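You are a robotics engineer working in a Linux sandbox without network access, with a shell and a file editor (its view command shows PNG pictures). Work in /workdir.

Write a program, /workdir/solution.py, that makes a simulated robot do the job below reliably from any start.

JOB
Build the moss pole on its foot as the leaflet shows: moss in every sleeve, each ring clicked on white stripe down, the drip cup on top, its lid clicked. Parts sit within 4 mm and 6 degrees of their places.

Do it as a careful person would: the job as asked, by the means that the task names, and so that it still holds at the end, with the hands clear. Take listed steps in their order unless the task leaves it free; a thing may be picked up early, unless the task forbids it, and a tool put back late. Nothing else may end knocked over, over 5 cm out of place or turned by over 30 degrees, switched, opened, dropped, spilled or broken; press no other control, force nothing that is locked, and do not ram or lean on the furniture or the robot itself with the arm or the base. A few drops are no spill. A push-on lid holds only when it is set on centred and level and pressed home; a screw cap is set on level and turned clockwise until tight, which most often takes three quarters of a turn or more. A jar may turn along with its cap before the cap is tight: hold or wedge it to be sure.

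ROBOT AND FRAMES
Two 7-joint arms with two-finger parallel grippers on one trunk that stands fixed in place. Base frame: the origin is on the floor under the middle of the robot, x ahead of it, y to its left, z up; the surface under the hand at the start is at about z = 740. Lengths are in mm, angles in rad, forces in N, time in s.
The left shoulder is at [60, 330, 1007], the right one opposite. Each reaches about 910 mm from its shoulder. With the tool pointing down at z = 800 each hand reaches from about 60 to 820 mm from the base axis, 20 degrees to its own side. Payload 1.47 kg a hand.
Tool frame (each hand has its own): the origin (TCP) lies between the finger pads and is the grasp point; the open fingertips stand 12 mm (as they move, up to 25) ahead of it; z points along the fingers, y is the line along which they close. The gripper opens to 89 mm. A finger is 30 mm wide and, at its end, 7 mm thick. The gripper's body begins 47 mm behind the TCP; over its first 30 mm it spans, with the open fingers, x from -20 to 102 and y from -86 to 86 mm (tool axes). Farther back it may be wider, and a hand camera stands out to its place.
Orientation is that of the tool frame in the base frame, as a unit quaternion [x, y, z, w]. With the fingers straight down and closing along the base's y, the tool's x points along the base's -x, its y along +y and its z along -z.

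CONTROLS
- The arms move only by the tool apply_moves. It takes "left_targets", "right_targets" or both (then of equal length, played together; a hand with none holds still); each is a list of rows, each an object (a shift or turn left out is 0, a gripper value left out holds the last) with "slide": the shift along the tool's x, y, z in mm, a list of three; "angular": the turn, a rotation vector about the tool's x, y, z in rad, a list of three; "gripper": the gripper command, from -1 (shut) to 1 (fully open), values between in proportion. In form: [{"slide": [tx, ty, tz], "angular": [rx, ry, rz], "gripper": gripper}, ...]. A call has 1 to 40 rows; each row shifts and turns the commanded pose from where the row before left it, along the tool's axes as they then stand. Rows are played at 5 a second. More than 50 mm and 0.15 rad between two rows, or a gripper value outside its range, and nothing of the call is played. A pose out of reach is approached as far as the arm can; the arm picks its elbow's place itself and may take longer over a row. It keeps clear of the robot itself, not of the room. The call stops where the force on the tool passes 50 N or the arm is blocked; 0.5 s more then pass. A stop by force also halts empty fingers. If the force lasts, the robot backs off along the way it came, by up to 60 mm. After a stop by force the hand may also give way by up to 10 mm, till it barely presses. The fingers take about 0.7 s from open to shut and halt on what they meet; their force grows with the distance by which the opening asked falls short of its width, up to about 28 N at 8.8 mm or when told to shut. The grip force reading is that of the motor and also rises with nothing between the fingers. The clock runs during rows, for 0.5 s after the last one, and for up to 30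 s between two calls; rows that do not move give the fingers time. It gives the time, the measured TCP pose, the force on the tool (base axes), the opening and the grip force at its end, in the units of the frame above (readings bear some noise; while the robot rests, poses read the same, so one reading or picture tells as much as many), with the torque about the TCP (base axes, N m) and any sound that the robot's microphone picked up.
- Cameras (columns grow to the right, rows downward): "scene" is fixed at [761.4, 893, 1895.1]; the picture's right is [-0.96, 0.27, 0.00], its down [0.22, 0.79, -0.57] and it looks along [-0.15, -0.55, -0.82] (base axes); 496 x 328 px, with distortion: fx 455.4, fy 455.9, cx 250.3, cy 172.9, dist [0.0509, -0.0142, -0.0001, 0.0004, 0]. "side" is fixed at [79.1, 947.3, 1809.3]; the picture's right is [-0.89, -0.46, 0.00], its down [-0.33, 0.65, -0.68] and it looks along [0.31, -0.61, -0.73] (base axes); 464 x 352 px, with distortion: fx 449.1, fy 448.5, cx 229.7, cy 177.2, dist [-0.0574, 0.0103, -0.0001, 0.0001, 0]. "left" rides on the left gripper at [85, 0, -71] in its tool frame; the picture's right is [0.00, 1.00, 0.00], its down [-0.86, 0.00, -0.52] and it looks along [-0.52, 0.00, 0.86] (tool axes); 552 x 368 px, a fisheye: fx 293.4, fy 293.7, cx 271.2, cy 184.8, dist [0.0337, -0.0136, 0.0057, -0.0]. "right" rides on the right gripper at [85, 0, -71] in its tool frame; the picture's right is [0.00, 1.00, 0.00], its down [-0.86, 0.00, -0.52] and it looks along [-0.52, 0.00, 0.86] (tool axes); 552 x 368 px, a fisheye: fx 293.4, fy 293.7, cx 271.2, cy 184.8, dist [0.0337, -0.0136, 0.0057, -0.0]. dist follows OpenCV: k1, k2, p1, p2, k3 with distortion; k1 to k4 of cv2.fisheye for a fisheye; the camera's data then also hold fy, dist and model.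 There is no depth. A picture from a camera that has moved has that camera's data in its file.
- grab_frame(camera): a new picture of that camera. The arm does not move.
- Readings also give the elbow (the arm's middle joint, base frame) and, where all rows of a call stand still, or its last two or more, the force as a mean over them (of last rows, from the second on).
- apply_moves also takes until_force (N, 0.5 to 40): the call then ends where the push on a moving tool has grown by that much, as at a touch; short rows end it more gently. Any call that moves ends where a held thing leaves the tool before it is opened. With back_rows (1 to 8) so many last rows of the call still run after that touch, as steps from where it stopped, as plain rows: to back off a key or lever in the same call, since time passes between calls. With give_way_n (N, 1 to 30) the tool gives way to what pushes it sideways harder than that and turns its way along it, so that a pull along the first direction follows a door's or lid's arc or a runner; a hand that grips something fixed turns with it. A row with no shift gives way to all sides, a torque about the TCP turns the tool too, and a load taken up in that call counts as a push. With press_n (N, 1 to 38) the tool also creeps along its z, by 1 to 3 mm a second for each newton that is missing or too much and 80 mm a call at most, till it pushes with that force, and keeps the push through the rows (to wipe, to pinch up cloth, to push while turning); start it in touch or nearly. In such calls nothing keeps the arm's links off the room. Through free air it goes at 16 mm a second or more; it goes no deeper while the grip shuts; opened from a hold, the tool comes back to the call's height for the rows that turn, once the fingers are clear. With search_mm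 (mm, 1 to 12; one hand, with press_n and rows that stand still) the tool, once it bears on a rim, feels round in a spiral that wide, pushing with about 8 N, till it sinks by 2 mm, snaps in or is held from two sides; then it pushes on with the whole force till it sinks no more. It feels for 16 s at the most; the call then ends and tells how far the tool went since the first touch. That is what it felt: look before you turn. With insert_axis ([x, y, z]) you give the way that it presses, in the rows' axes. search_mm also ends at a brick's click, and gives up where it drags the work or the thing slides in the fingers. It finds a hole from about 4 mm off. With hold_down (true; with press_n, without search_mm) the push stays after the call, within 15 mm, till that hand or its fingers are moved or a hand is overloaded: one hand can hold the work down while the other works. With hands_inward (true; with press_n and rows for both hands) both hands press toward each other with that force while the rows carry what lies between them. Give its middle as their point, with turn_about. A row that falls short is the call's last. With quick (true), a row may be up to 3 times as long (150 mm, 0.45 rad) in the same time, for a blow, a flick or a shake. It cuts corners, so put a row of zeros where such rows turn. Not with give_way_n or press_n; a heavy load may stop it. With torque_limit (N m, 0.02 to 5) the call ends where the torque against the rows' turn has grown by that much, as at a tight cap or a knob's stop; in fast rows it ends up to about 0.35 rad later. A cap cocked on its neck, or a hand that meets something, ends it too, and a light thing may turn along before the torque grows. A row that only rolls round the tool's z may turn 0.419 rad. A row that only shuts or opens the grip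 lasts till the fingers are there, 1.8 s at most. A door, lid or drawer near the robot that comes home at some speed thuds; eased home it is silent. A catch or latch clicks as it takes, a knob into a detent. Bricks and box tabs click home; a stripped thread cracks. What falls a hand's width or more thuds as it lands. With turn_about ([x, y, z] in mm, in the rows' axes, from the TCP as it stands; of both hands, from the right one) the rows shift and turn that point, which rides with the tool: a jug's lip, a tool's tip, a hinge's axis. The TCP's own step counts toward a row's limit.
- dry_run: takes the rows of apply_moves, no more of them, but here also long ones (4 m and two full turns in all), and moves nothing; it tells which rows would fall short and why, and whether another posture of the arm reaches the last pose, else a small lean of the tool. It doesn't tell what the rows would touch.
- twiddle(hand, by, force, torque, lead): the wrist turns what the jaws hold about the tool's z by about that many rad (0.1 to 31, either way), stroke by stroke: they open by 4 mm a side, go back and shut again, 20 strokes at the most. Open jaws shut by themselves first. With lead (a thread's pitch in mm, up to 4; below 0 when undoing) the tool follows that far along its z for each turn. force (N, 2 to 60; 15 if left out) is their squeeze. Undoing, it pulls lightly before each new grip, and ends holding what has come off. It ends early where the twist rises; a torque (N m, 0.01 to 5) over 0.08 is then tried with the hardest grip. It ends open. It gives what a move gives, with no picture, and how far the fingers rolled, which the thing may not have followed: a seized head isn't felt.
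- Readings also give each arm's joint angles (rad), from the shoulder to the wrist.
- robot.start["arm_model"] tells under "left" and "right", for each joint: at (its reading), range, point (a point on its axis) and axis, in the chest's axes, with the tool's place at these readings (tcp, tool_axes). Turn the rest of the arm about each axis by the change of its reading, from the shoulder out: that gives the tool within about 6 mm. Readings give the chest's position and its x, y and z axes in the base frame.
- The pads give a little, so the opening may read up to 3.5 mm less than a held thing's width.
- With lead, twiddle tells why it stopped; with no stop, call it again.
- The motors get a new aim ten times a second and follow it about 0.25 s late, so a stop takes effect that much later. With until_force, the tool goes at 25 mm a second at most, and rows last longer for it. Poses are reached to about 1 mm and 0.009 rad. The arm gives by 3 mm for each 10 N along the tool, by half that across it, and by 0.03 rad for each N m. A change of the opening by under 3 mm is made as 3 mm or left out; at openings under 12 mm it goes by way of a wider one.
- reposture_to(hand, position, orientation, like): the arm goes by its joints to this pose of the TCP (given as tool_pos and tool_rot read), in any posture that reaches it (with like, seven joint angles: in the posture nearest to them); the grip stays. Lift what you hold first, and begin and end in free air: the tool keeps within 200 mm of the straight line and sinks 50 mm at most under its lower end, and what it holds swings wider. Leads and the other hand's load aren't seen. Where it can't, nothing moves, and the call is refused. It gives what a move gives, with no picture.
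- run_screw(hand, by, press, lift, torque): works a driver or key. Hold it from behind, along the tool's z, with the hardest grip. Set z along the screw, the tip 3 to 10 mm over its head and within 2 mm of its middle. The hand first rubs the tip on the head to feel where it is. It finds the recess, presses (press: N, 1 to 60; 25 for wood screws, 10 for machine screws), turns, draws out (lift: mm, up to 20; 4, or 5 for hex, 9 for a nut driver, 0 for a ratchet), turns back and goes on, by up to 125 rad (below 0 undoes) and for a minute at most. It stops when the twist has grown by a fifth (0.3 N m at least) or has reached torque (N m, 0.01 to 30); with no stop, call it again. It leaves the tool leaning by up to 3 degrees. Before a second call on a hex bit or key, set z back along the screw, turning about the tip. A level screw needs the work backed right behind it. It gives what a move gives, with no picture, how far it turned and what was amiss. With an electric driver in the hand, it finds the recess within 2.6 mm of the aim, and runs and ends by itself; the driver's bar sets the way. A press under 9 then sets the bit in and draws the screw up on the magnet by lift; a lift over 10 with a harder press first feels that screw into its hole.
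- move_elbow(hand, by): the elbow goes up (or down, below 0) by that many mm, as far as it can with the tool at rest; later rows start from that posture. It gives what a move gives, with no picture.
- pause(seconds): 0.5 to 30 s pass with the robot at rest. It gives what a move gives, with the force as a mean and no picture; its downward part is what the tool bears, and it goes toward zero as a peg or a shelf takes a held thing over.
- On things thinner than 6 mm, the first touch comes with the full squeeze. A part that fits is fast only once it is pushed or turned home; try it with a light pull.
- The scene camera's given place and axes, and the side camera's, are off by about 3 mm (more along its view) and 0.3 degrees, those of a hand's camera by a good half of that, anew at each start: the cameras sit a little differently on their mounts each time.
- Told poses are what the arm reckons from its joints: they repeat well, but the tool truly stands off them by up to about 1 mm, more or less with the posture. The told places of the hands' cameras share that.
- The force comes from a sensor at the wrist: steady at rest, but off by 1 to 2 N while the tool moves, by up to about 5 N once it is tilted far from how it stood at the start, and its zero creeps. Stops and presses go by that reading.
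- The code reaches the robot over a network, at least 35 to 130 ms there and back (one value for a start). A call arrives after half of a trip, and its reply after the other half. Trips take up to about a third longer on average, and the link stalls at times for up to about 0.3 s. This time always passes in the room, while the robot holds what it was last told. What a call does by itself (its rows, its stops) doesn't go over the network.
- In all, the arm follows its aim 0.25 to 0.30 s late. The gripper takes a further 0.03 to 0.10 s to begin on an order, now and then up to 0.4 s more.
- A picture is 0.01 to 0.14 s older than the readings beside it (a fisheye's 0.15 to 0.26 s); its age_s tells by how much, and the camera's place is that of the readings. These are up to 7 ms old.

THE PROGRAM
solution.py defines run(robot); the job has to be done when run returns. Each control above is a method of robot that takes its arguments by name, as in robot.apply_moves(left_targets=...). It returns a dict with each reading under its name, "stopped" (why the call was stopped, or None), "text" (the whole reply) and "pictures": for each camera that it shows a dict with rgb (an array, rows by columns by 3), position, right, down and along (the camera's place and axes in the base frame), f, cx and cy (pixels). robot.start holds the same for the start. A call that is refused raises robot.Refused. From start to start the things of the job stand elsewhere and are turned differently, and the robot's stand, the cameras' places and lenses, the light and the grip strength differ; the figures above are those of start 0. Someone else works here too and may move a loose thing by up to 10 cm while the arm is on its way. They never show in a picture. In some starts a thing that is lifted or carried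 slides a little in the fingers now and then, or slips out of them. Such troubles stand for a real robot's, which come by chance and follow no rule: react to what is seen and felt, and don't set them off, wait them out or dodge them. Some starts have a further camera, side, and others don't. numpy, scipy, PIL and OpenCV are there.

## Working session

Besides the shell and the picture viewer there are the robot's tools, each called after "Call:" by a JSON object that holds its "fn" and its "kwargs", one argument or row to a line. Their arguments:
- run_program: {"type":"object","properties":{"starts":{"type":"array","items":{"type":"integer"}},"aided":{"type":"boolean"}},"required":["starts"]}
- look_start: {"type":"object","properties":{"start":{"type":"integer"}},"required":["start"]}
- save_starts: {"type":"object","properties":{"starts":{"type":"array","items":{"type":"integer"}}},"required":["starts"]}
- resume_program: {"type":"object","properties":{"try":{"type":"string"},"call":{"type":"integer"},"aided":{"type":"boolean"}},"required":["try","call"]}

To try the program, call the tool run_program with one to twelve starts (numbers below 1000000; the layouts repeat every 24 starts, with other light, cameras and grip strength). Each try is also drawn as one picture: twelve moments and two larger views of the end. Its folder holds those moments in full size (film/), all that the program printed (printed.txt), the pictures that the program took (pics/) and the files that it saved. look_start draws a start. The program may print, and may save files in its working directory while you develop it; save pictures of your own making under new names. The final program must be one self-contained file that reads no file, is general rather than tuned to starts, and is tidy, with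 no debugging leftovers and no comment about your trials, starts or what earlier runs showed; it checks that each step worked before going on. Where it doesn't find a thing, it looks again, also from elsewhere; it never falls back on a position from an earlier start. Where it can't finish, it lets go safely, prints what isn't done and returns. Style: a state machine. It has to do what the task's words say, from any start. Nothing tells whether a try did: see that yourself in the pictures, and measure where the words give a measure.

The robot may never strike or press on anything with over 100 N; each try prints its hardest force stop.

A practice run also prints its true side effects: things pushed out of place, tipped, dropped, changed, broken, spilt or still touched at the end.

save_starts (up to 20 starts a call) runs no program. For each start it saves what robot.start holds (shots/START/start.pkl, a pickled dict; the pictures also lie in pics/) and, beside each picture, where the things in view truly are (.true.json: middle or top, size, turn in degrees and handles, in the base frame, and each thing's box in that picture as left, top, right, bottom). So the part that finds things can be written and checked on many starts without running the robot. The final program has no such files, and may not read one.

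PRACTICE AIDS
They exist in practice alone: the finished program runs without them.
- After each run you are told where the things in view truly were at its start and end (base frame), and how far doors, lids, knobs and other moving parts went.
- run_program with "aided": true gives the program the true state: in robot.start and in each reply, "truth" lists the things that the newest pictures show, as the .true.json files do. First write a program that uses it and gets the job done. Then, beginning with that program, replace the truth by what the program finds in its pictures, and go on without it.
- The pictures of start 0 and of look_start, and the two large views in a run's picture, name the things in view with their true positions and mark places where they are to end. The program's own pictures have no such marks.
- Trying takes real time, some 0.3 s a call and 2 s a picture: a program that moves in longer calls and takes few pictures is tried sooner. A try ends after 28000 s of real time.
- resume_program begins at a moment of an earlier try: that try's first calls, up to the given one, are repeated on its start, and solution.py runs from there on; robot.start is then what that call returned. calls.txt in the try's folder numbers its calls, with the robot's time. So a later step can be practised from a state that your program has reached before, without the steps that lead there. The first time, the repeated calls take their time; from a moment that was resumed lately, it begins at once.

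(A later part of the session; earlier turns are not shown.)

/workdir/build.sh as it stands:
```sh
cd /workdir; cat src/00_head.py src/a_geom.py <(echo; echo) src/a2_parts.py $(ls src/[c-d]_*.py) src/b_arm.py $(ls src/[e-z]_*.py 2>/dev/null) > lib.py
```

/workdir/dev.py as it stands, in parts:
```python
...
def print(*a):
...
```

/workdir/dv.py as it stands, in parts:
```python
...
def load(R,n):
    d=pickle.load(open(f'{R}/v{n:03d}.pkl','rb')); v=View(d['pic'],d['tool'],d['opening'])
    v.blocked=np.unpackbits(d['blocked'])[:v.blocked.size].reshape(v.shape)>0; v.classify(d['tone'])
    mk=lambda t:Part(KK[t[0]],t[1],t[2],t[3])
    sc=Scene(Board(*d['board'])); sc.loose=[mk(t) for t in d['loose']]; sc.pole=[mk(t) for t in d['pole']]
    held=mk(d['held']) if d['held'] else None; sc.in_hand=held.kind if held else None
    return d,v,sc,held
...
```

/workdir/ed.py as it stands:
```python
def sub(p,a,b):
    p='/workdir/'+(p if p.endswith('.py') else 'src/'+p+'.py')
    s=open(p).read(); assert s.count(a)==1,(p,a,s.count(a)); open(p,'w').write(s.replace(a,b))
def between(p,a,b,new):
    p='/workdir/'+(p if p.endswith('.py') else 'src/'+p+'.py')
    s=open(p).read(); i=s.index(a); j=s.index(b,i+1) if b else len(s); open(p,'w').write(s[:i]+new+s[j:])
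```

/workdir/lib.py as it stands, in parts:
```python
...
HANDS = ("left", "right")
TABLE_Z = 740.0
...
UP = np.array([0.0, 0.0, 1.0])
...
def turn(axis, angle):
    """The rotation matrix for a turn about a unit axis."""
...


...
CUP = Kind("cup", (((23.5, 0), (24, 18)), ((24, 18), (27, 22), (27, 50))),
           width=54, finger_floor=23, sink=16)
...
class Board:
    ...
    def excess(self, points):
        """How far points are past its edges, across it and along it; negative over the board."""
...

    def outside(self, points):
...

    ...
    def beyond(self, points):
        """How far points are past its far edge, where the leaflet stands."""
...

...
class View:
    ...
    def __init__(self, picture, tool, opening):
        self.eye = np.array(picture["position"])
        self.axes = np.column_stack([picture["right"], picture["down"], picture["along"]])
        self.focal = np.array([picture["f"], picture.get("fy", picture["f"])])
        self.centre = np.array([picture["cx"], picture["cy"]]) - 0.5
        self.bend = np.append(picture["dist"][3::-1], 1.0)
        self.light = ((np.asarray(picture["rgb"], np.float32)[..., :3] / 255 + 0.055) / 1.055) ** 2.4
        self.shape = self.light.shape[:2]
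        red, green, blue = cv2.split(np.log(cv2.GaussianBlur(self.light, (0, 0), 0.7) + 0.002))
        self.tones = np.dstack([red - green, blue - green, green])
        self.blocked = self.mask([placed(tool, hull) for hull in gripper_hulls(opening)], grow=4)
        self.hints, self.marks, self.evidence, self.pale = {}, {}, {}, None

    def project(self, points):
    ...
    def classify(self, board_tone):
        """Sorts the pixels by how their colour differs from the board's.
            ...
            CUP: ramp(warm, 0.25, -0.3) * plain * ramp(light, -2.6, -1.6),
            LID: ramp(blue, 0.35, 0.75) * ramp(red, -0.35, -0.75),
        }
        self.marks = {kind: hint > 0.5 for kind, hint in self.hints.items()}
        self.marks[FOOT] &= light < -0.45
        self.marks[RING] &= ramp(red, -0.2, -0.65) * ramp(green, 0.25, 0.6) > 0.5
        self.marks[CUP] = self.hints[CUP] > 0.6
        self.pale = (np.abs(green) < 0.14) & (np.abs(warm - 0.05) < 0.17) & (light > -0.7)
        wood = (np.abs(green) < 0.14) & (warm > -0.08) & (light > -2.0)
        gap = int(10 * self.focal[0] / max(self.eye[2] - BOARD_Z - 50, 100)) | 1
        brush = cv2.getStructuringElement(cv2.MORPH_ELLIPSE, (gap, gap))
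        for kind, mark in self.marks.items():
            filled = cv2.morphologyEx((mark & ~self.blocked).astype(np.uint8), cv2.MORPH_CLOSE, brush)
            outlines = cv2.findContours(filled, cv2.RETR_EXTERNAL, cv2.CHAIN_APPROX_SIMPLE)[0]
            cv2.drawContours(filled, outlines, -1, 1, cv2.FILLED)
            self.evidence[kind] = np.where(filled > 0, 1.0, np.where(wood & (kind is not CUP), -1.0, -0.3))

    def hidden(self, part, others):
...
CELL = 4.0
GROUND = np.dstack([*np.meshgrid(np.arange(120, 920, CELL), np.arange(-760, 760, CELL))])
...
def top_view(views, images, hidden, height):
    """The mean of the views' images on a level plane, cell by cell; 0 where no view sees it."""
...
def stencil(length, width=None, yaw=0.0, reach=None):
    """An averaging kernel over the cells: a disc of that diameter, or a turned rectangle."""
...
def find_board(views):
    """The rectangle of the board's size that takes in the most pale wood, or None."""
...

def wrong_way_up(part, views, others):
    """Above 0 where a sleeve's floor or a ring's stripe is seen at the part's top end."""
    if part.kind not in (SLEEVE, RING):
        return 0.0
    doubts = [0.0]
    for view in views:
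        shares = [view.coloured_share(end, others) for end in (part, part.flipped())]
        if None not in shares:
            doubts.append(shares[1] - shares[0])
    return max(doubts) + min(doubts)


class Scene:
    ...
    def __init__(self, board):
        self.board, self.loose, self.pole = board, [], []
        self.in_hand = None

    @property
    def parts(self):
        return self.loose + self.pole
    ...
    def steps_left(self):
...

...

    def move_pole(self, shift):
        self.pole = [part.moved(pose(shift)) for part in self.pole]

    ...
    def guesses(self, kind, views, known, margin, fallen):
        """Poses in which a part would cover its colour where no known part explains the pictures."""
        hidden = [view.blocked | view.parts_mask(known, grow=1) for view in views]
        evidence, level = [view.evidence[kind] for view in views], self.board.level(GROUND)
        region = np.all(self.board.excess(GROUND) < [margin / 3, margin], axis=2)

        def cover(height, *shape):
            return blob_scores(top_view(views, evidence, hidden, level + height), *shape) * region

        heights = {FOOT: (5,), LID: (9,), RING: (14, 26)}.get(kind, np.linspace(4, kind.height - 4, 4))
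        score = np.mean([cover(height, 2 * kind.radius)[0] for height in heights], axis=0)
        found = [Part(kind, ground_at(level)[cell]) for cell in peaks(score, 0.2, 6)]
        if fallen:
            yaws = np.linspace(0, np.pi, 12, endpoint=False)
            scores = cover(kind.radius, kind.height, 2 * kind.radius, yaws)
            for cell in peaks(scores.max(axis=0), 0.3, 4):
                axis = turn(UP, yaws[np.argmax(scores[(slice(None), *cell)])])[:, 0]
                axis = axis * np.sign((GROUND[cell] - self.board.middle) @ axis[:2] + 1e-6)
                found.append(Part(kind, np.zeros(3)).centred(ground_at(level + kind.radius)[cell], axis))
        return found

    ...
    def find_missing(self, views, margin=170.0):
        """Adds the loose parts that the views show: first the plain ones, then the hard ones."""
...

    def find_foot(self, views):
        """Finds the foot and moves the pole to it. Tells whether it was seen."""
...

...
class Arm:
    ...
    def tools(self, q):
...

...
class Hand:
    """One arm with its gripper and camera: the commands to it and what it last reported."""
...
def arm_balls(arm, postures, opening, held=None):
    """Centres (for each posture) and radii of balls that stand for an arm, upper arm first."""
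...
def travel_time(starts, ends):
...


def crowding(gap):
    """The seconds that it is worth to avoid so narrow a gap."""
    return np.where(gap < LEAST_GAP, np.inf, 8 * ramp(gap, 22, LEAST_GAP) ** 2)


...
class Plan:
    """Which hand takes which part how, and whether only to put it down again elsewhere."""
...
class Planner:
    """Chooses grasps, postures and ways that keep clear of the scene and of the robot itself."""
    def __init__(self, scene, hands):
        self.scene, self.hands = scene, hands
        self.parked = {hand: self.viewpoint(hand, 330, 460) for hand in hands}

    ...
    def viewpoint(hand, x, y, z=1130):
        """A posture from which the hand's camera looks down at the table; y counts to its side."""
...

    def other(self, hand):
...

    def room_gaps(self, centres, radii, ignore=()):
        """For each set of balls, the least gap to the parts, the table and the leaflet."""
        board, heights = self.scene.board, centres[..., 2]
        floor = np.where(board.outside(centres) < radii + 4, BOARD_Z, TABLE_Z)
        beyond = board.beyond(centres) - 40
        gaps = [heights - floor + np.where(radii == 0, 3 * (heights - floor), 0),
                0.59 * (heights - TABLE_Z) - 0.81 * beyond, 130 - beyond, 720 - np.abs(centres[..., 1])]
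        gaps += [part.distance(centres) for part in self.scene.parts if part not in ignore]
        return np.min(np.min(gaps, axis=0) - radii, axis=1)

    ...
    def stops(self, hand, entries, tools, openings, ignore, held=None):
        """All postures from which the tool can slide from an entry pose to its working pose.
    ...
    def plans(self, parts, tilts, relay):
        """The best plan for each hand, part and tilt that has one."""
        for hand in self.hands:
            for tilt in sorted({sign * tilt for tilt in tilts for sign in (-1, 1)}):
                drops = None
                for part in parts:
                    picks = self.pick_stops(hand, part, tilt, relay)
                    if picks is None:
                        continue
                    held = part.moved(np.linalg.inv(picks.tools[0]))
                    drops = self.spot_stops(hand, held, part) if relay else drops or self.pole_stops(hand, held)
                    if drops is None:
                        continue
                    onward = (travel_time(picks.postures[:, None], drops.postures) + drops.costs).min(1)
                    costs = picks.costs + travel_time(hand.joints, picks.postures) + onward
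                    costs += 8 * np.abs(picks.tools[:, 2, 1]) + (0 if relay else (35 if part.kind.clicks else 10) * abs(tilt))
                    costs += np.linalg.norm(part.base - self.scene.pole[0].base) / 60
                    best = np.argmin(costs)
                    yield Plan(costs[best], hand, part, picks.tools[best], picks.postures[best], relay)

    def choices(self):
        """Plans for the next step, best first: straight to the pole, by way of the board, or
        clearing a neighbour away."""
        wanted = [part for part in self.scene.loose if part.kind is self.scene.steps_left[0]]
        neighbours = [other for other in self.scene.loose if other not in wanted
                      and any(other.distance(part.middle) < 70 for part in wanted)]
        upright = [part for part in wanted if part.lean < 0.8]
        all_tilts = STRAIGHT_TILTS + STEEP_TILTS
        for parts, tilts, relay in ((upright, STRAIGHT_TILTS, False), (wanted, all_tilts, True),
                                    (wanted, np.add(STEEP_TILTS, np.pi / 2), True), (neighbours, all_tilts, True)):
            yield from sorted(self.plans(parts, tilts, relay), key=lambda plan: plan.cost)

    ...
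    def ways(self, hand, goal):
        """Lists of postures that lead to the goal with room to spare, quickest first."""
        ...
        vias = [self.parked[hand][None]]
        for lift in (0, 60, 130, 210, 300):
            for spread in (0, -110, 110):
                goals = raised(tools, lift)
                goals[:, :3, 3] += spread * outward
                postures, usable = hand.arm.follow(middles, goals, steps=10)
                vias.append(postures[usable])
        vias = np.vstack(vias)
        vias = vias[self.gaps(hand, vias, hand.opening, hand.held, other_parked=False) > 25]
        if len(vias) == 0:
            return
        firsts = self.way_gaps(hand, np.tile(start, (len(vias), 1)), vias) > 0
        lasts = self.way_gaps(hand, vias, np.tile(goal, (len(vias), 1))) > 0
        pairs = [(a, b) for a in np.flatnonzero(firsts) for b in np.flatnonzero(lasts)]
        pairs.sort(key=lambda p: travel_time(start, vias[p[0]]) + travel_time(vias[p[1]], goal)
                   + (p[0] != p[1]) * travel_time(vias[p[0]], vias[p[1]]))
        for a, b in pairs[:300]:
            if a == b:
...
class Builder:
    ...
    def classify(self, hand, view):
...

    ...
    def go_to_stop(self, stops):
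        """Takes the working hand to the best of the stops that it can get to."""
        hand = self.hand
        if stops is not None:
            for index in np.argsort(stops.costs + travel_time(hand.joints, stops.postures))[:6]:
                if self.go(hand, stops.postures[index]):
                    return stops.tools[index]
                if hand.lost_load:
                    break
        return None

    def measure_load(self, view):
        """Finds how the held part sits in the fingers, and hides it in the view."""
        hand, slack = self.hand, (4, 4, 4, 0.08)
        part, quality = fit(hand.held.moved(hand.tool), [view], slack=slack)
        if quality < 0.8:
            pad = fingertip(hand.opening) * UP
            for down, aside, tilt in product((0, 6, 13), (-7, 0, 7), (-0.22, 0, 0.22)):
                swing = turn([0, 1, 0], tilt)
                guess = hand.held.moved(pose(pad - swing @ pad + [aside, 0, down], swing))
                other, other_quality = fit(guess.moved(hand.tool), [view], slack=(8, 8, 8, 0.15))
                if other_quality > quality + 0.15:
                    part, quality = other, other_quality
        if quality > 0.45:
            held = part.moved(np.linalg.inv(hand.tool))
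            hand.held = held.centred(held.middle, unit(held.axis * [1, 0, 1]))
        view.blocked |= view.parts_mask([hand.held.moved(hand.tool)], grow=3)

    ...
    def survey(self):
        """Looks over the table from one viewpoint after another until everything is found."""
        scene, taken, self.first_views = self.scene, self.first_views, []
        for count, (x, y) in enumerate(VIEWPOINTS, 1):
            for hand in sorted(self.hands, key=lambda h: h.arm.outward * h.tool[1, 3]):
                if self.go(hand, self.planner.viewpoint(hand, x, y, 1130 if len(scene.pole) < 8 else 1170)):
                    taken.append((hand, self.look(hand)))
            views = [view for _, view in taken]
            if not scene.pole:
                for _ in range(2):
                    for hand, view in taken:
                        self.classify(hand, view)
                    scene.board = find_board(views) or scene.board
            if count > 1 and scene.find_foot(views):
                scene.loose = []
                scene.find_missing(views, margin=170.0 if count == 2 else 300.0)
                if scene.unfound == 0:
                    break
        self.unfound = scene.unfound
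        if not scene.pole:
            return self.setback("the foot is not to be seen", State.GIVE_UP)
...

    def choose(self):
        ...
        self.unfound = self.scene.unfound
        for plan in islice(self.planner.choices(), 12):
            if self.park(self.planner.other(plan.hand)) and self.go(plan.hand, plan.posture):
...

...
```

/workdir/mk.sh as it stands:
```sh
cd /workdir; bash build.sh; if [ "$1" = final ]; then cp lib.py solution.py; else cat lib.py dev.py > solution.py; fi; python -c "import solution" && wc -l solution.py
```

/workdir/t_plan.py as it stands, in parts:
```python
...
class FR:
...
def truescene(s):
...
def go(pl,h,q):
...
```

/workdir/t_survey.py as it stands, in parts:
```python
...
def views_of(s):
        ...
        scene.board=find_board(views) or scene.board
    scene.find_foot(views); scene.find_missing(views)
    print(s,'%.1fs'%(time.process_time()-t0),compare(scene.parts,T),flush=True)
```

View /workdir/v/a.png

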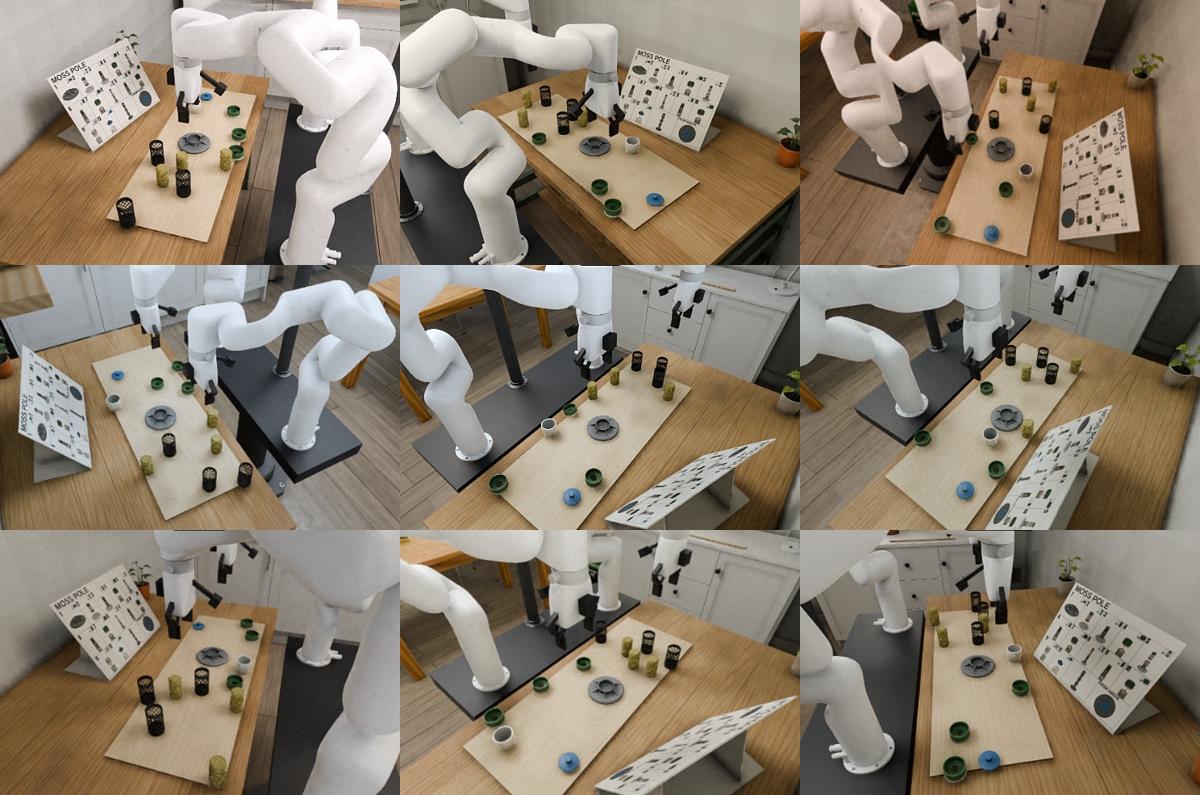

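```bash
cd /workdir; python - <<'E'
from ed import *
sub('c_vision','''        self.hints, self.marks, self.evidence, self.pale = {}, {}, {}, None
''','''        self.hints, self.marks, self.evidence = {}, {}, {}
        self.pale = self.wood = None
''')
sub('c_vision','''        wood = (np.abs(green) < 0.14) & (warm > -0.08) & (light > -2.0)
''','''        self.wood = (np.abs(green) < 0.14) & (warm > -0.08) & (light > -2.0)
''')
sub('c_vision','''            self.evidence[kind] = np.where(filled > 0, 1.0, np.where(wood & (kind is not CUP), -1.0, -0.3))
''','''            against = np.where(self.wood & (kind is not CUP), -1.0, -0.3)
            self.evidence[kind] = np.where(filled > 0, 1.0, against)
''')
sub('d_scene','''def wrong_way_up(''','''def find_open_table(views, board):
    """For each cell, how far it is from anything large that stands on the table or was not seen."""
    wood = top_view(views, [1.0 * view.wood for view in views], [view.blocked for view in views], TABLE_Z)
    clear = ((wood > 0.5) | (board.outside(GROUND) < 30)).astype(np.uint8)
    clear = cv2.morphologyEx(clear, cv2.MORPH_OPEN, np.ones((5, 5), np.uint8))
    clear = cv2.morphologyEx(clear, cv2.MORPH_CLOSE, (stencil(110, reach=56) > 0).astype(np.uint8))
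    return CELL * cv2.distanceTransform(np.pad(clear, 1), cv2.DIST_L2, 5)[1:-1, 1:-1]


def wrong_way_up(''')
sub('d_scene','''        self.in_hand = None

''','''        self.in_hand = None
        self.open_table = np.zeros(GROUND.shape[:2])

''')
sub('d_scene','''    def move_pole(self''','''    def room_around(self, points):
        """How far the table is open round the foot of each point."""
        cells = np.round((points[..., 1::-1] - GROUND[0, 0, ::-1]) / CELL).astype(int)
        cells = np.clip(cells, 0, np.array(self.open_table.shape) - 1)
        return self.open_table[cells[..., 0], cells[..., 1]]

    def move_pole(self''')
E
cat t_plan.py; cat > t_open.py <<'E'
from t_survey import *
ims=[]
for s in map(int,sys.argv[1:]):
    b,taken,T=views_of(s); scene=b.scene; views=[v for _,v in taken]
    for _ in range(2):
        for hand,view in taken: b.classify(hand,view)
        scene.board=find_board(views) or scene.board
    o=find_open_table(views,scene.board)
    rgb=np.dstack([top_view(views,[v.light[...,c]**.45 for v in views],[v.blocked for v in views],TABLE_Z) for c in (2,1,0)])
    im=(np.clip(rgb,0,1)*255).astype(np.uint8).copy(); im[(o>0)&(o<7)]=(0,0,255)
    for t in T:
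        if 'leaflet' in t['name']:
            Rm=turn(UP,np.radians(t['yaw']))[:2,:2]; c=np.array([[-1,-1],[1,-1],[1,1],[-1,1]])*np.array(t['size'][:2])/2@Rm.T+t['centre'][:2]
            cv2.polylines(im,[((c-GROUND[0,0])/CELL).astype(np.int32)],True,(255,0,0),1)
    ims.append(im)
cv2.imwrite('v/a.png',np.vstack([np.hstack(ims[i:i+6]) for i in range(0,len(ims),6)]))
E
bash build.sh; python t_open.py 1 3 4 7 10 11 13 14 16 20 21 23
```

```text
from tv import *
import sys
class FR:
    def __init__(s,d): s.start=d
def truescene(s):
    T=starttruth(s); sc=Scene(tboard(T))
    for t in T:
        k=KN.get(t['name'].split()[-1])
        if not k: continue
        c=np.array(t['centre'],float); ax=UP
        if t['tilt']>80: ax=np.array([0,1.,0])
        elif t['tilt']>5: ax=turn([0,1,0],-np.radians(t['tilt']))@UP
        p=sc.rested(Part(k,np.zeros(3)).centred(c,ax))
        (sc.pole if k is FOOT else sc.loose).append(p)
    return sc
def go(pl,h,q):
    w=next(pl.ways(h,q),None); t=0
    if w is None: h.joints=q; return 99,'NOWAY'
    for v in w: t+=travel_time(h.joints,v); h.joints=v
    return t,len(w)
def sim(s,verbose):
    d=pickle.load(open(f'shots/{s}/start.pkl','rb')); sc=truescene(s); H=[Hand(FR(d),h) for h in HANDS]; pl=Planner(sc,H); log=[]; T=0; t0=time.time()
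    for h in H: T+=go(pl,h,pl.parked[h])[0]
    for it in range(20):
        if not sc.steps_left: break
        p=next(pl.choices(),None)
        if p is None: log.append('NOPLAN '+sc.steps_left[0].name); break
        h=p.hand; o=pl.other(h)
        t1,n0=go(pl,o,pl.parked[o]) if np.abs(o.joints-pl.parked[o]).max()>.05 else (0,0)
        h.opening=89; t2,n1=go(pl,h,p.posture)
        sc.loose.remove(p.part); h.held=p.part.moved(np.linalg.inv(p.grasp)); h.opening=p.part.kind.width
        h.joints=h.arm.follow(h.joints[None],shifted(p.grasp,UP*110)[None],8)[0][0]
        st=pl.spot_stops(h,h.held) if p.relay else pl.pole_stops(h,h.held)
        if st is None: log.append('NODROP'); break
        i=np.argmin(st.costs+travel_time(h.joints,st.postures)); t3,n2=go(pl,h,st.postures[i])
        if p.relay: sc.loose.append(sc.rested(h.held.moved(st.tools[i])))
        else: sc.pole.append(sc.next_place())
        tilt=angle_between(h.held.axis,-UP); h.held=None; h.opening=89
        h.joints=h.arm.follow(h.joints[None],shifted(st.tools[i],UP*60)[None],8)[0][0]; T+=t1+t2+t3
        odd=p.relay or tilt>.1 or abs(p.posture[4])>2 or 'NOWAY' in (n0,n1,n2) or p.cost>18 or max(n0,n1,n2,key=str)==3
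        if odd or verbose: log.append(f"[{it}{p.part.kind.name} {h.name[0]} {p.part.base[:2].round().astype(int).tolist()}{' RELAY' if p.relay else ''} t{tilt:.1f}{' over' if abs(p.posture[4])>2 else ''} c{p.cost-np.linalg.norm(p.part.base-sc.pole[0].base)/60:.0f} w{n0}{n1}{n2}]")
    return f"{s} T{T:.0f} cpu{time.time()-t0:.0f} "+' '.join(log)
if __name__=='__main__':
    from multiprocessing import Pool
    S=list(map(int,sys.argv[1:])) or range(24)
    with Pool(2) as P:
        for r in P.starmap(sim,[(s,len(S)<4) for s in S]): print(r)
```

View /workdir/v/a.png

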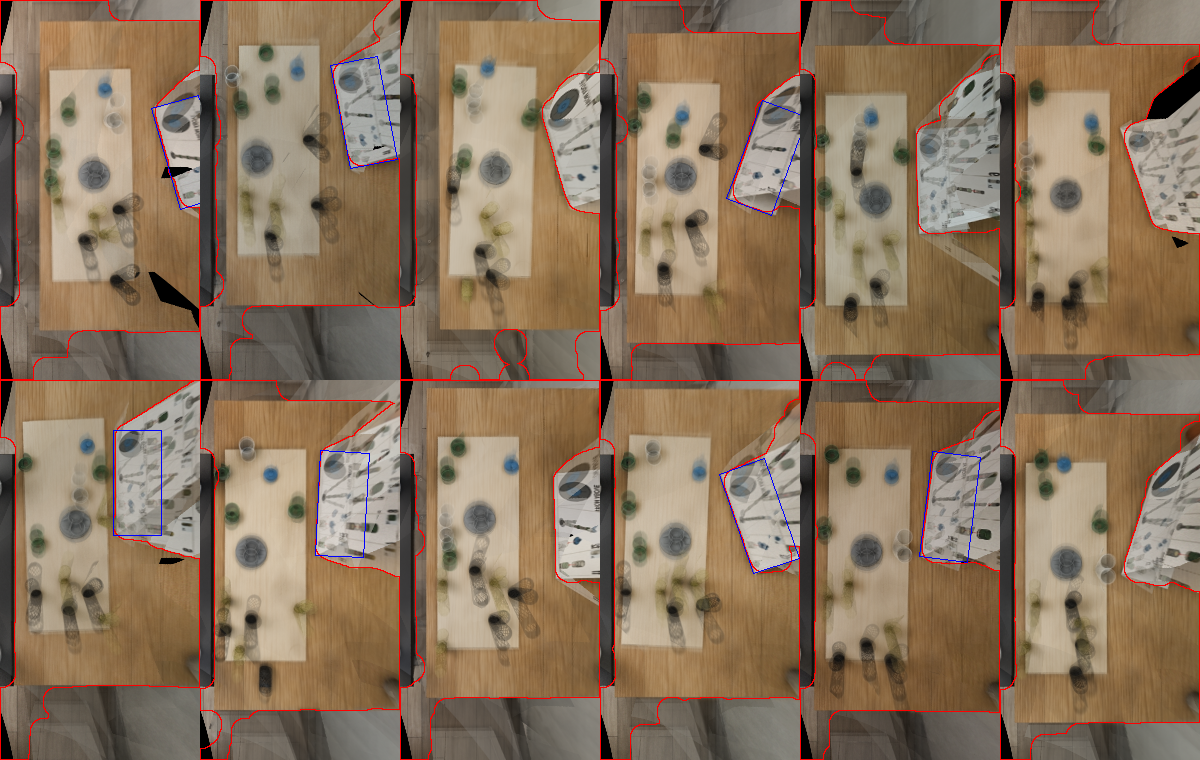

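```bash
cd /workdir; python - <<'E'
from ed import *
sub('d_scene','''        region = np.all(self.board.excess(GROUND) < [margin / 3, margin], axis=2)
''','''        region = (self.board.outside(GROUND) < margin) & (self.open_table > 0)
''')
between('f_plan','''        beyond = board.beyond(centres) - 40''','''        gaps += [part.distance''','''        over_leaflet = 0.59 * (heights - TABLE_Z) - 0.81 * (board.beyond(centres) - 30)
        gaps = [heights - floor + np.where(radii == 0, 3 * (heights - floor), 0),
                np.maximum(over_leaflet, self.scene.room_around(centres) - 12), 720 - np.abs(centres[..., 1])]
''')
sub('f_plan','''def crowding(gap):''','''def carry_time(starts, ends):
    """With a load, the wrist cannot turn over, and the shoulder had better not."""
    crossings = starts * ends < 0
    return np.where(crossings[..., 5], np.inf, travel_time(starts, ends) + crossings[..., 1])


def crowding(gap):''')
between('f_plan','''                    onward = (travel_time''','''    def choices''','''                    onward = (carry_time(picks.postures[:, None], drops.postures) + drops.costs).min(1)
                    costs = picks.costs + travel_time(hand.joints, picks.postures) + onward
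                    costs += 8 * np.abs(picks.tools[:, 2, 1])
                    costs += 0 if relay else (35 if part.kind.clicks else 10) * abs(tilt)
                    costs += np.linalg.norm(part.base - self.scene.pole[0].base) / 60
                    best = np.argmin(costs)
                    if np.isfinite(costs[best]):
                        yield Plan(costs[best], hand, part, picks.tools[best], picks.postures[best], relay)

''')
sub('f_plan','''        vias = vias[self.gaps(hand, vias, hand.opening, hand.held, other_parked=False) > 25]
''','''        vias = vias[(self.gaps(hand, vias, hand.opening, hand.held, other_parked=False) > 25)
                    & (np.isfinite(carry_time(start, vias)) | (hand.held is None))]
''')
between('g_build','''        if stops is not None:
            for index in np.argsort''','''    def measure_load''','''        if stops is not None:
            costs = stops.costs + carry_time(hand.joints, stops.postures)
            for index in np.argsort(costs)[:min(np.isfinite(costs).sum(), 6)]:
                if self.go(hand, stops.postures[index]):
                    return stops.tools[index]
                if hand.lost_load:
                    break
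        return None

''')
sub('g_build','''                    scene.board = find_board(views) or scene.board
''','''                    scene.board = find_board(views) or scene.board
                scene.open_table = find_open_table(views, scene.board)
''')
sub('g_build','margin=170.0 if count == 2 else 300.0','margin=170.0 if count == 2 else 400.0')
sub('t_survey.py','''    scene.find_foot(views); scene.find_missing(views)''','''    scene.open_table=find_open_table(views,scene.board); scene.find_foot(views); scene.find_missing(views)''')
sub('t_plan.py','''i=np.argmin(st.costs+travel_time(h.joints,st.postures));''','''cc=st.costs+carry_time(h.joints,st.postures); i=np.argmin(cc); log+=['INF']*int(np.isinf(cc[i]));''')
sub('t_plan.py','''    return sc
''','''    sc.open_table=pickle.load(open(f'shots/{s}/open.pkl','rb'))
    return sc
''')
sub('t_survey.py',"    print(s,'%.1fs'","    pickle.dump(scene.open_table,open(f'shots/{s}/open.pkl','wb'))\n    print(s,'%.1fs'")
sub('dv.py',"    held=mk(d['held'])","    sc.open_table=pickle.load(open(f\"shots/{int(R.split('start')[1])%24}/open.pkl\",'rb')) if glob.glob(f\"shots/{int(R.split('start')[1])%24}/open.pkl\") else sc.open_table\n    held=mk(d['held'])")
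E
bash mk.sh; (OMP_NUM_THREADS=1 python t_survey.py $(seq 0 11) > /tmp/a.txt 2>&1 &  OMP_NUM_THREADS=1 python t_survey.py $(seq 12 23) > /tmp/b.txt 2>&1; wait); cat /tmp/a.txt /tmp/b.txt | grep -E "MISS|FALSE|TILT|Error"; time OMP_NUM_THREADS=1 python t_plan.py
```

```text
1768 solution.py
0 T81 cpu24 [7moss l [522, 470] RELAY t1.1 c7 w012]
1 T76 cpu25 
2 T74 cpu23 [6sleeve l [590, 278] t0.2 c6 w112] [7moss l [515, 315] t0.4 c9 w012]
3 T263 cpu28 [2ring l [284, -326] t0.0 c11 w0NOWAYNOWAY] [3sleeve l [546, -205] t0.2 c5 w011] [9cup r [261, -447] t0.4 c19 w022]
4 T188 cpu26 [7moss l [381, 352] RELAY t1.1 c10 w011] [9ring r [353, -401] t0.0 c13 w022] [10cup l [405, -316] t0.2 c8 w22NOWAY]
5 T69 cpu24 [6sleeve l [520, 193] t0.2 c7 w111] [7moss l [640, 247] t0.4 c8 w012]
6 T85 cpu28 [8ring r [329, -408] t0.0 c14 w022]
7 T90 cpu28 [6sleeve r [368, 308] t0.2 c7 w121] [8ring l [294, -349] t0.2 c12 w021]
8 T75 cpu28 [6sleeve r [347, 405] t0.4 c10 w121]
9 T83 cpu30 [7moss l [431, 318] RELAY t1.1 c9 w111] [9ring r [277, -493] t0.0 c13 w112]
10 T89 cpu29 [0sleeve l [342, -71] t0.2 c6 w011] [6sleeve l [317, 448] t0.4 c11 w012]
11 T82 cpu28 [6sleeve r [271, 414] t0.4 c10 w121] [8ring l [266, -374] t0.2 c15 w222] [9cup l [233, -119] t0.2 c7 w022]
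12 T90 cpu29 [4moss r [277, 313] t0.2 c6 w121] [7moss r [266, 387] t0.4 c8 w122] [8ring l [246, -383] t0.2 c14 w122] [10lid r [369, -375] t0.0 c13 w112]
13 T278 cpu28 [0sleeve l [465, 88] t0.2 c7 w011] [1moss l [516, -201] t0.2 c5 w011] [7moss l [526, 195] t0.2 c7 w112] [8ring l [219, -426] t0.4 c20 w0NOWAYNOWAY]
14 T100 cpu28 [6sleeve l [377, 382] RELAY t1.1 c9 w111] [8moss r [279, 315] t0.2 c8 w121] [9ring l [217, -386] t0.4 c25 w121] [10cup r [308, -463] t0.0 c11 w112]
15 T73 cpu27 [6sleeve r [438, 301] t0.2 c7 w111]
16 T77 cpu28 [3sleeve l [416, -1] t0.2 c6 w011] [9cup l [306, -150] t0.2 c6 w122]
17 T88 cpu28 [5ring l [265, -300] t0.2 c13 w121] [6sleeve l [459, 337] t0.2 c6 w022] [8ring r [350, -361] t0.0 c14 w022]
18 T79 cpu25 [7moss l [584, 265] t0.4 c8 w112] [9cup l [312, -359] t0.4 c11 w121]
19 T93 cpu25 [4moss r [375, 352] t0.4 c8 w121] [6sleeve l [514, 428] RELAY t1.1 c10 w011] [8moss l [434, 418] RELAY t1.1 c6 w021] [10ring l [369, -335] t0.2 c13 w012]
20 T86 cpu29 [0sleeve l [519, 141] t0.2 c6 w012] [8ring l [235, -429] t0.4 c21 w123]
21 T86 cpu28 [3sleeve r [380, 289] t0.2 c8 w111] [5ring r [327, -372] t0.0 c13 w012] [6sleeve r [274, 345] t0.2 c8 w011] [8ring r [246, -459] t0.2 c21 w112]
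22 T80 cpu25 [7moss r [352, 404] t0.4 c9 w121]
23 T273 cpu27 [3sleeve l [437, 294] t0.2 c7 w112] [5ring l [301, -320] t0.0 c13 w0NOWAYNOWAY] [8ring r [284, -429] t0.0 c15 w011] [10lid r [371, -416] t0.0 c12 w212]
real	5m29.050s
user	10m38.069s
sys	0m4.798s
```

```bash
cd /workdir; python - <<'E'
from ed import *
sub('f_plan','self.viewpoint(hand, 330, 460) for hand in hands}','self.viewpoint(hand, 270, 570, 1180) for hand in hands}')
sub('g_build','for plan in islice(self.planner.choices(), 12):','for plan in self.planner.choices():')
between('t_plan.py',"        p=next(pl.choices(),None)","        sc.loose.remove","""        for p in pl.choices():
            h=p.hand; o=pl.other(h); h.opening=89
            t1,n0=go(pl,o,pl.parked[o]) if np.abs(o.joints-pl.parked[o]).max()>.05 else (0,0)
            if next(pl.ways(h,p.posture),None) is not None: break
            log.append('skip')
        else: log.append('NOPLAN '+sc.steps_left[0].name); break
        t2,n1=go(pl,h,p.posture)
""")
sub('t_plan.py',"odd=p.relay or tilt>.1 or abs(p.posture[4])>2","odd=p.relay or tilt>.3 or p.posture[5]<0")
sub('t_plan.py',"' over' if abs(p.posture[4])>2","' over' if p.posture[5]<0")
E
bash mk.sh; python - <<'E'
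import sys; sys.path.insert(0,'/workdir')
from t_plan import *
d=pickle.load(open('shots/3/start.pkl','rb')); H=[Hand(FR(d),h) for h in HANDS]; pl=Planner(truescene(3),H)
for h in H:
    q=pl.parked[h]; c,r=arm_balls(h.arm,q[None],89); print(q.round(2),h.arm.tools(q[None])[0,:3,3].round(),(np.abs(c[0,:,1])+r).max(),(c[0,:,0]-r).min(),pl.gaps(h,q[None],89))
E
time OMP_NUM_THREADS=1 python t_plan.py 3 4 13 23 14 20 21 17
```

```text
1768 solution.py
[ 0.06 -0.43 -0.5   1.76 -0.4   1.94  2.3 ] [ 270.  570. 1180.] 651.5408080722211 -128.3483373412405 [68.45919193]
[ 0.06 -0.44 -0.5   1.76 -0.4   1.94  2.3 ] [ 270. -570. 1180.] 651.5409555291171 -128.19054576844132 [68.45904447]
3 T71 cpu30 [9cup r [261, -447] t0.4 c19 w022]
4 T93 cpu31 [7moss l [381, 352] RELAY t1.1 c10 w011] [9ring r [353, -401] t0.0 c13 w022]
13 T79 cpu30 [8ring l [219, -426] t0.4 c20 w022]
23 T88 cpu29 [8ring r [284, -429] t0.0 c15 w011] [10lid r [371, -416] t0.0 c12 w112]
14 T104 cpu31 [6sleeve l [377, 382] RELAY t1.1 c9 w111] [9ring l [217, -386] t0.4 c25 w121] [10cup r [308, -463] t0.0 c12 w112]
20 T86 cpu34 [8ring l [235, -429] t0.4 c21 w122]
21 T89 cpu30 [5ring r [327, -372] t0.0 c13 w012] [8ring r [246, -459] t0.2 c20 w112]
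17 T87 cpu30 [5ring l [265, -300] t0.2 c13 w121] [8ring r [350, -361] t0.0 c14 w022]
real	2m4.214s
user	3m59.815s
sys	0m2.906s
```

Call:
{"fn": "run_program", "kwargs": {
  "starts": [13,16,17,18,19,20],
  "aided": true
}}

```text
start 13: the program ran to its end; ended at 630 s after 373 calls; force stops 0; side effects: none; picture: runs/014_start13/film.png
truly, at the start (base frame, mm): cast pole foot middle [415.0, -179.0, 763.0], turned -92.0 degrees; black mesh sleeve middle [261.0, 91.0, 791.0], turned -176.0 degrees; pressed moss core middle [516.0, -201.0, 788.0], turned 79.0 degrees; black mesh sleeve middle [465.0, 88.0, 791.0], turned -75.0 degrees; pressed moss core middle [371.0, 41.0, 788.0], turned -42.0 degrees; black mesh sleeve middle [386.0, 155.0, 791.0], turned 178.0 degrees; pressed moss core middle [526.0, 195.0, 788.0], turned -69.0 degrees; white drip cup middle [421.0, -294.0, 774.0], turned 93.0 degrees; green joining ring middle [219.0, -426.0, 763.0], turned 120.0 degrees; green joining ring middle [269.0, -107.0, 763.0], turned 2.0 degrees; green joining ring middle [505.0, -380.0, 763.0], turned -58.0 degrees; blue drip lid middle [458.0, -487.0, 762.0], turned -12.0 degrees; moss pole kit board middle [380.0, -178.0, 744.0], turned -92.0 degrees; moss pole leaflet middle [671.0, -348.0, 873.0], turned -90.0 degrees
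truly, at the end (base frame, mm): cast pole foot middle [415.0, -179.0, 763.0], turned -92.0 degrees; black mesh sleeve middle [416.0, -180.0, 979.0], turned 107.0 degrees; pressed moss core middle [415.0, -181.0, 891.0], turned 129.0 degrees; black mesh sleeve middle [415.0, -179.0, 803.0], turned -166.0 degrees; pressed moss core middle [416.0, -180.0, 803.0], turned -71.0 degrees; black mesh sleeve middle [415.0, -180.0, 891.0], turned 133.0 degrees; pressed moss core middle [415.0, -180.0, 979.0], turned -84.0 degrees; white drip cup middle [416.0, -180.0, 1050.0], turned 95.0 degrees; green joining ring middle [416.0, -180.0, 1027.0], turned 106.0 degrees; green joining ring middle [415.0, -180.0, 939.0], turned -73.0 degrees; green joining ring middle [415.0, -179.0, 851.0], turned -44.0 degrees; blue drip lid middle [416.0, -180.0, 1082.0], turned 2.0 degrees
Step 2: the moss has slipped out of the fingers.
Step 2: the moss is not seen in its place.
Step 5: the moss has slipped out of the fingers.
The moss pole is built.

start 16: the program ran to its end; ended at 490 s after 291 calls; force stops 0; side effects: none; picture: runs/014_start16/film.png
truly, at the start (base frame, mm): cast pole foot middle [434.0, -201.0, 763.0], turned 81.0 degrees; black mesh sleeve middle [569.0, 89.0, 791.0], turned 81.0 degrees; pressed moss core middle [291.0, 48.0, 788.0], turned 36.0 degrees; black mesh sleeve middle [416.0, -1.0, 791.0], turned 162.0 degrees; pressed moss core middle [288.0, 295.0, 788.0], turned -47.0 degrees; black mesh sleeve middle [492.0, 194.0, 791.0], turned -104.0 degrees; pressed moss core middle [490.0, 45.0, 788.0], turned -122.0 degrees; white drip cup middle [306.0, -150.0, 774.0], turned 10.0 degrees; green joining ring middle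 [318.0, -60.0, 763.0], turned 26.0 degrees; green joining ring middle [310.0, -378.0, 763.0], turned 171.0 degrees; green joining ring middle [349.0, -478.0, 763.0], turned -134.0 degrees; blue drip lid middle [555.0, -408.0, 762.0], turned -116.0 degrees; moss pole kit board middle [430.0, -110.0, 744.0], turned -90.0 degrees
truly, at the end (base frame, mm): cast pole foot middle [434.0, -201.0, 763.0], turned 81.0 degrees; black mesh sleeve middle [435.0, -201.0, 803.0], turned 20.0 degrees; pressed moss core middle [436.0, -200.0, 891.0], turned 31.0 degrees; black mesh sleeve middle [435.0, -200.0, 891.0], turned 100.0 degrees; pressed moss core middle [435.0, -200.0, 979.0], turned -123.0 degrees; black mesh sleeve middle [435.0, -200.0, 979.0], turned 176.0 degrees; pressed moss core middle [434.0, -199.0, 803.0], turned 178.0 degrees; white drip cup middle [435.0, -200.0, 1050.0], turned -20.0 degrees; green joining ring middle [435.0, -201.0, 851.0], turned 56.0 degrees; green joining ring middle [435.0, -200.0, 1027.0], turned -175.0 degrees; green joining ring middle [435.0, -200.0, 939.0], turned -60.0 degrees; blue drip lid middle [435.0, -200.0, 1082.0], turned -132.0 degrees
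Step 7: the sleeve has slipped out of the fingers.
The moss pole is built.

start 17: the program ran to its end; ended at 400 s after 251 calls; force stops 0; side effects: none; picture: runs/014_start17/film.png
truly, at the start (base frame, mm): cast pole foot middle [451.0, 32.0, 763.0], turned -169.0 degrees; black mesh sleeve middle [572.0, -45.0, 791.0], turned 123.0 degrees; pressed moss core middle [316.0, 107.0, 788.0], turned 102.0 degrees; black mesh sleeve middle [557.0, 300.0, 791.0], turned -175.0 degrees; pressed moss core middle [382.0, 272.0, 788.0], turned -177.0 degrees; black mesh sleeve middle [459.0, 337.0, 791.0], turned 99.0 degrees; pressed moss core middle [307.0, 265.0, 788.0], turned -150.0 degrees; white drip cup middle [314.0, -165.0, 774.0], turned -55.0 degrees; green joining ring middle [314.0, -56.0, 763.0], turned -146.0 degrees; green joining ring middle [261.0, -300.0, 762.0], turned -120.0 degrees; green joining ring middle [350.0, -361.0, 763.0], turned -74.0 degrees; blue drip lid middle [529.0, -325.0, 762.0], turned -154.0 degrees; moss pole kit board middle [430.0, 40.0, 744.0], turned -90.0 degrees; moss pole leaflet middle [769.0, -57.0, 873.0], turned -83.0 degrees
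truly, at the end (base frame, mm): cast pole foot middle [451.0, 32.0, 763.0], turned -170.0 degrees; black mesh sleeve middle [452.0, 32.0, 803.0], turned 160.0 degrees; pressed moss core middle [452.0, 31.0, 803.0], turned 71.0 degrees; black mesh sleeve middle [452.0, 32.0, 891.0], turned -178.0 degrees; pressed moss core middle [453.0, 32.0, 891.0], turned 137.0 degrees; black mesh sleeve middle [452.0, 32.0, 979.0], turned 7.0 degrees; pressed moss core middle [453.0, 32.0, 979.0], turned 159.0 degrees; white drip cup middle [452.0, 33.0, 1050.0], turned -10.0 degrees; green joining ring middle [452.0, 32.0, 851.0], turned -150.0 degrees; green joining ring middle [452.0, 32.0, 939.0], turned -35.0 degrees; green joining ring middle [452.0, 32.0, 1027.0], turned 28.0 degrees; blue drip lid middle [452.0, 33.0, 1082.0], turned -123.0 degrees
Step 1: the sleeve is not where it was seen.
The moss pole is built.

start 18: the program ran to its end; ended at 404 s after 248 calls; force stops 0; side effects: none; picture: runs/014_start18/film.png
truly, at the start (base frame, mm): cast pole foot middle [513.0, -178.0, 763.0], turned -76.0 degrees; black mesh sleeve middle [549.0, -31.0, 791.0], turned -154.0 degrees; pressed moss core middle [610.0, 179.0, 788.0], turned 13.0 degrees; black mesh sleeve middle [352.0, 300.0, 791.0], turned 11.0 degrees; pressed moss core middle [584.0, 265.0, 788.0], turned -141.0 degrees; black mesh sleeve middle [476.0, 193.0, 791.0], turned -125.0 degrees; pressed moss core middle [336.0, 217.0, 788.0], turned 73.0 degrees; white drip cup middle [305.0, -359.0, 770.0], turned 99.0 degrees; green joining ring middle [552.0, -357.0, 763.0], turned -80.0 degrees; green joining ring middle [354.0, -101.0, 763.0], turned 47.0 degrees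; green joining ring middle [349.0, -474.0, 763.0], turned -66.0 degrees; blue drip lid middle [552.0, -476.0, 762.0], turned 28.0 degrees; moss pole kit board middle [475.0, -112.0, 744.0], turned -89.0 degrees
truly, at the end (base frame, mm): cast pole foot middle [513.0, -178.0, 763.0], turned -76.0 degrees; black mesh sleeve middle [513.0, -178.0, 803.0], turned 178.0 degrees; pressed moss core middle [513.0, -178.0, 803.0], turned -43.0 degrees; black mesh sleeve middle [513.0, -178.0, 979.0], turned -77.0 degrees; pressed moss core middle [511.0, -178.0, 979.0], turned 124.0 degrees; black mesh sleeve middle [513.0, -178.0, 891.0], turned -167.0 degrees; pressed moss core middle [513.0, -178.0, 891.0], turned 13.0 degrees; white drip cup middle [512.0, -178.0, 1050.0], turned 157.0 degrees; green joining ring middle [513.0, -178.0, 939.0], turned -63.0 degrees; green joining ring middle [513.0, -178.0, 851.0], turned 35.0 degrees; green joining ring middle [512.0, -178.0, 1027.0], turned 11.0 degrees; blue drip lid middle [512.0, -178.0, 1082.0], turned 59.0 degrees
Step 4: the sleeve is not where it was seen.
The moss pole is built.

start 19: the program ran to its end; ended at 456 s after 285 calls; force stops 0; side effects: none; picture: runs/014_start19/film.png
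truly, at the start (base frame, mm): cast pole foot middle [454.0, 44.0, 763.0], turned -149.0 degrees; black mesh sleeve middle [587.0, 205.0, 791.0], turned 72.0 degrees; pressed moss core middle [375.0, 352.0, 788.0], turned -59.0 degrees; black mesh sleeve middle [514.0, 471.0, 764.0], turned -180.0 degrees; pressed moss core middle [396.0, 251.0, 788.0], turned 11.0 degrees; black mesh sleeve middle [523.0, 301.0, 791.0], turned 132.0 degrees; pressed moss core middle [434.0, 458.0, 760.0], turned -2.0 degrees; white drip cup middle [615.0, -171.0, 774.0], turned -89.0 degrees; green joining ring middle [598.0, 102.0, 763.0], turned -152.0 degrees; green joining ring middle [473.0, -184.0, 763.0], turned -48.0 degrees; green joining ring middle [365.0, -335.0, 761.0], turned -32.0 degrees; blue drip lid middle [573.0, -390.0, 762.0], turned -111.0 degrees; moss pole kit board middle [532.0, -17.0, 744.0], turned -89.0 degrees
truly, at the end (base frame, mm): cast pole foot middle [455.0, 44.0, 763.0], turned -149.0 degrees; black mesh sleeve middle [455.0, 45.0, 803.0], turned 56.0 degrees; pressed moss core middle [455.0, 45.0, 891.0], turned -16.0 degrees; black mesh sleeve middle [455.0, 45.0, 979.0], turned 174.0 degrees; pressed moss core middle [455.0, 43.0, 803.0], turned -33.0 degrees; black mesh sleeve middle [455.0, 45.0, 891.0], turned 72.0 degrees; pressed moss core middle [456.0, 45.0, 979.0], turned 45.0 degrees; white drip cup middle [455.0, 46.0, 1050.0], turned -43.0 degrees; green joining ring middle [455.0, 45.0, 851.0], turned -168.0 degrees; green joining ring middle [455.0, 45.0, 939.0], turned -34.0 degrees; green joining ring middle [455.0, 45.0, 1027.0], turned 57.0 degrees; blue drip lid middle [455.0, 46.0, 1082.0], turned -21.0 degrees
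The moss pole is built.

start 20: the program ran to its end; ended at 406 s after 249 calls; force stops 0; side effects: none; picture: runs/014_start20/film.png
truly, at the start (base frame, mm): cast pole foot middle [415.0, -113.0, 763.0], turned -88.0 degrees; black mesh sleeve middle [223.0, 87.0, 791.0], turned -71.0 degrees; pressed moss core middle [419.0, 41.0, 788.0], turned -2.0 degrees; black mesh sleeve middle [519.0, 141.0, 791.0], turned 128.0 degrees; pressed moss core middle [489.0, 51.0, 788.0], turned -140.0 degrees; black mesh sleeve middle [403.0, 154.0, 791.0], turned -169.0 degrees; pressed moss core middle [357.0, 82.0, 788.0], turned 101.0 degrees; white drip cup middle [328.0, -455.0, 774.0], turned 81.0 degrees; green joining ring middle [278.0, -77.0, 763.0], turned -125.0 degrees; green joining ring middle [237.0, -248.0, 763.0], turned 87.0 degrees; green joining ring middle [235.0, -429.0, 763.0], turned -58.0 degrees; blue drip lid middle [507.0, -381.0, 762.0], turned -23.0 degrees; moss pole kit board middle [380.0, -114.0, 744.0], turned -88.0 degrees; moss pole leaflet middle [757.0, -215.0, 873.0], turned -109.0 degrees
truly, at the end (base frame, mm): cast pole foot middle [415.0, -113.0, 763.0], turned -88.0 degrees; black mesh sleeve middle [415.0, -113.0, 979.0], turned -87.0 degrees; pressed moss core middle [414.0, -112.0, 891.0], turned -56.0 degrees; black mesh sleeve middle [415.0, -113.0, 803.0], turned 52.0 degrees; pressed moss core middle [417.0, -112.0, 803.0], turned -170.0 degrees; black mesh sleeve middle [415.0, -113.0, 891.0], turned -168.0 degrees; pressed moss core middle [415.0, -113.0, 979.0], turned 87.0 degrees; white drip cup middle [416.0, -113.0, 1050.0], turned 171.0 degrees; green joining ring middle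 [415.0, -113.0, 939.0], turned -125.0 degrees; green joining ring middle [415.0, -113.0, 851.0], turned 116.0 degrees; green joining ring middle [415.0, -113.0, 1027.0], turned 31.0 degrees; blue drip lid middle [416.0, -113.0, 1082.0], turned -8.0 degrees
The moss pole is built.
```

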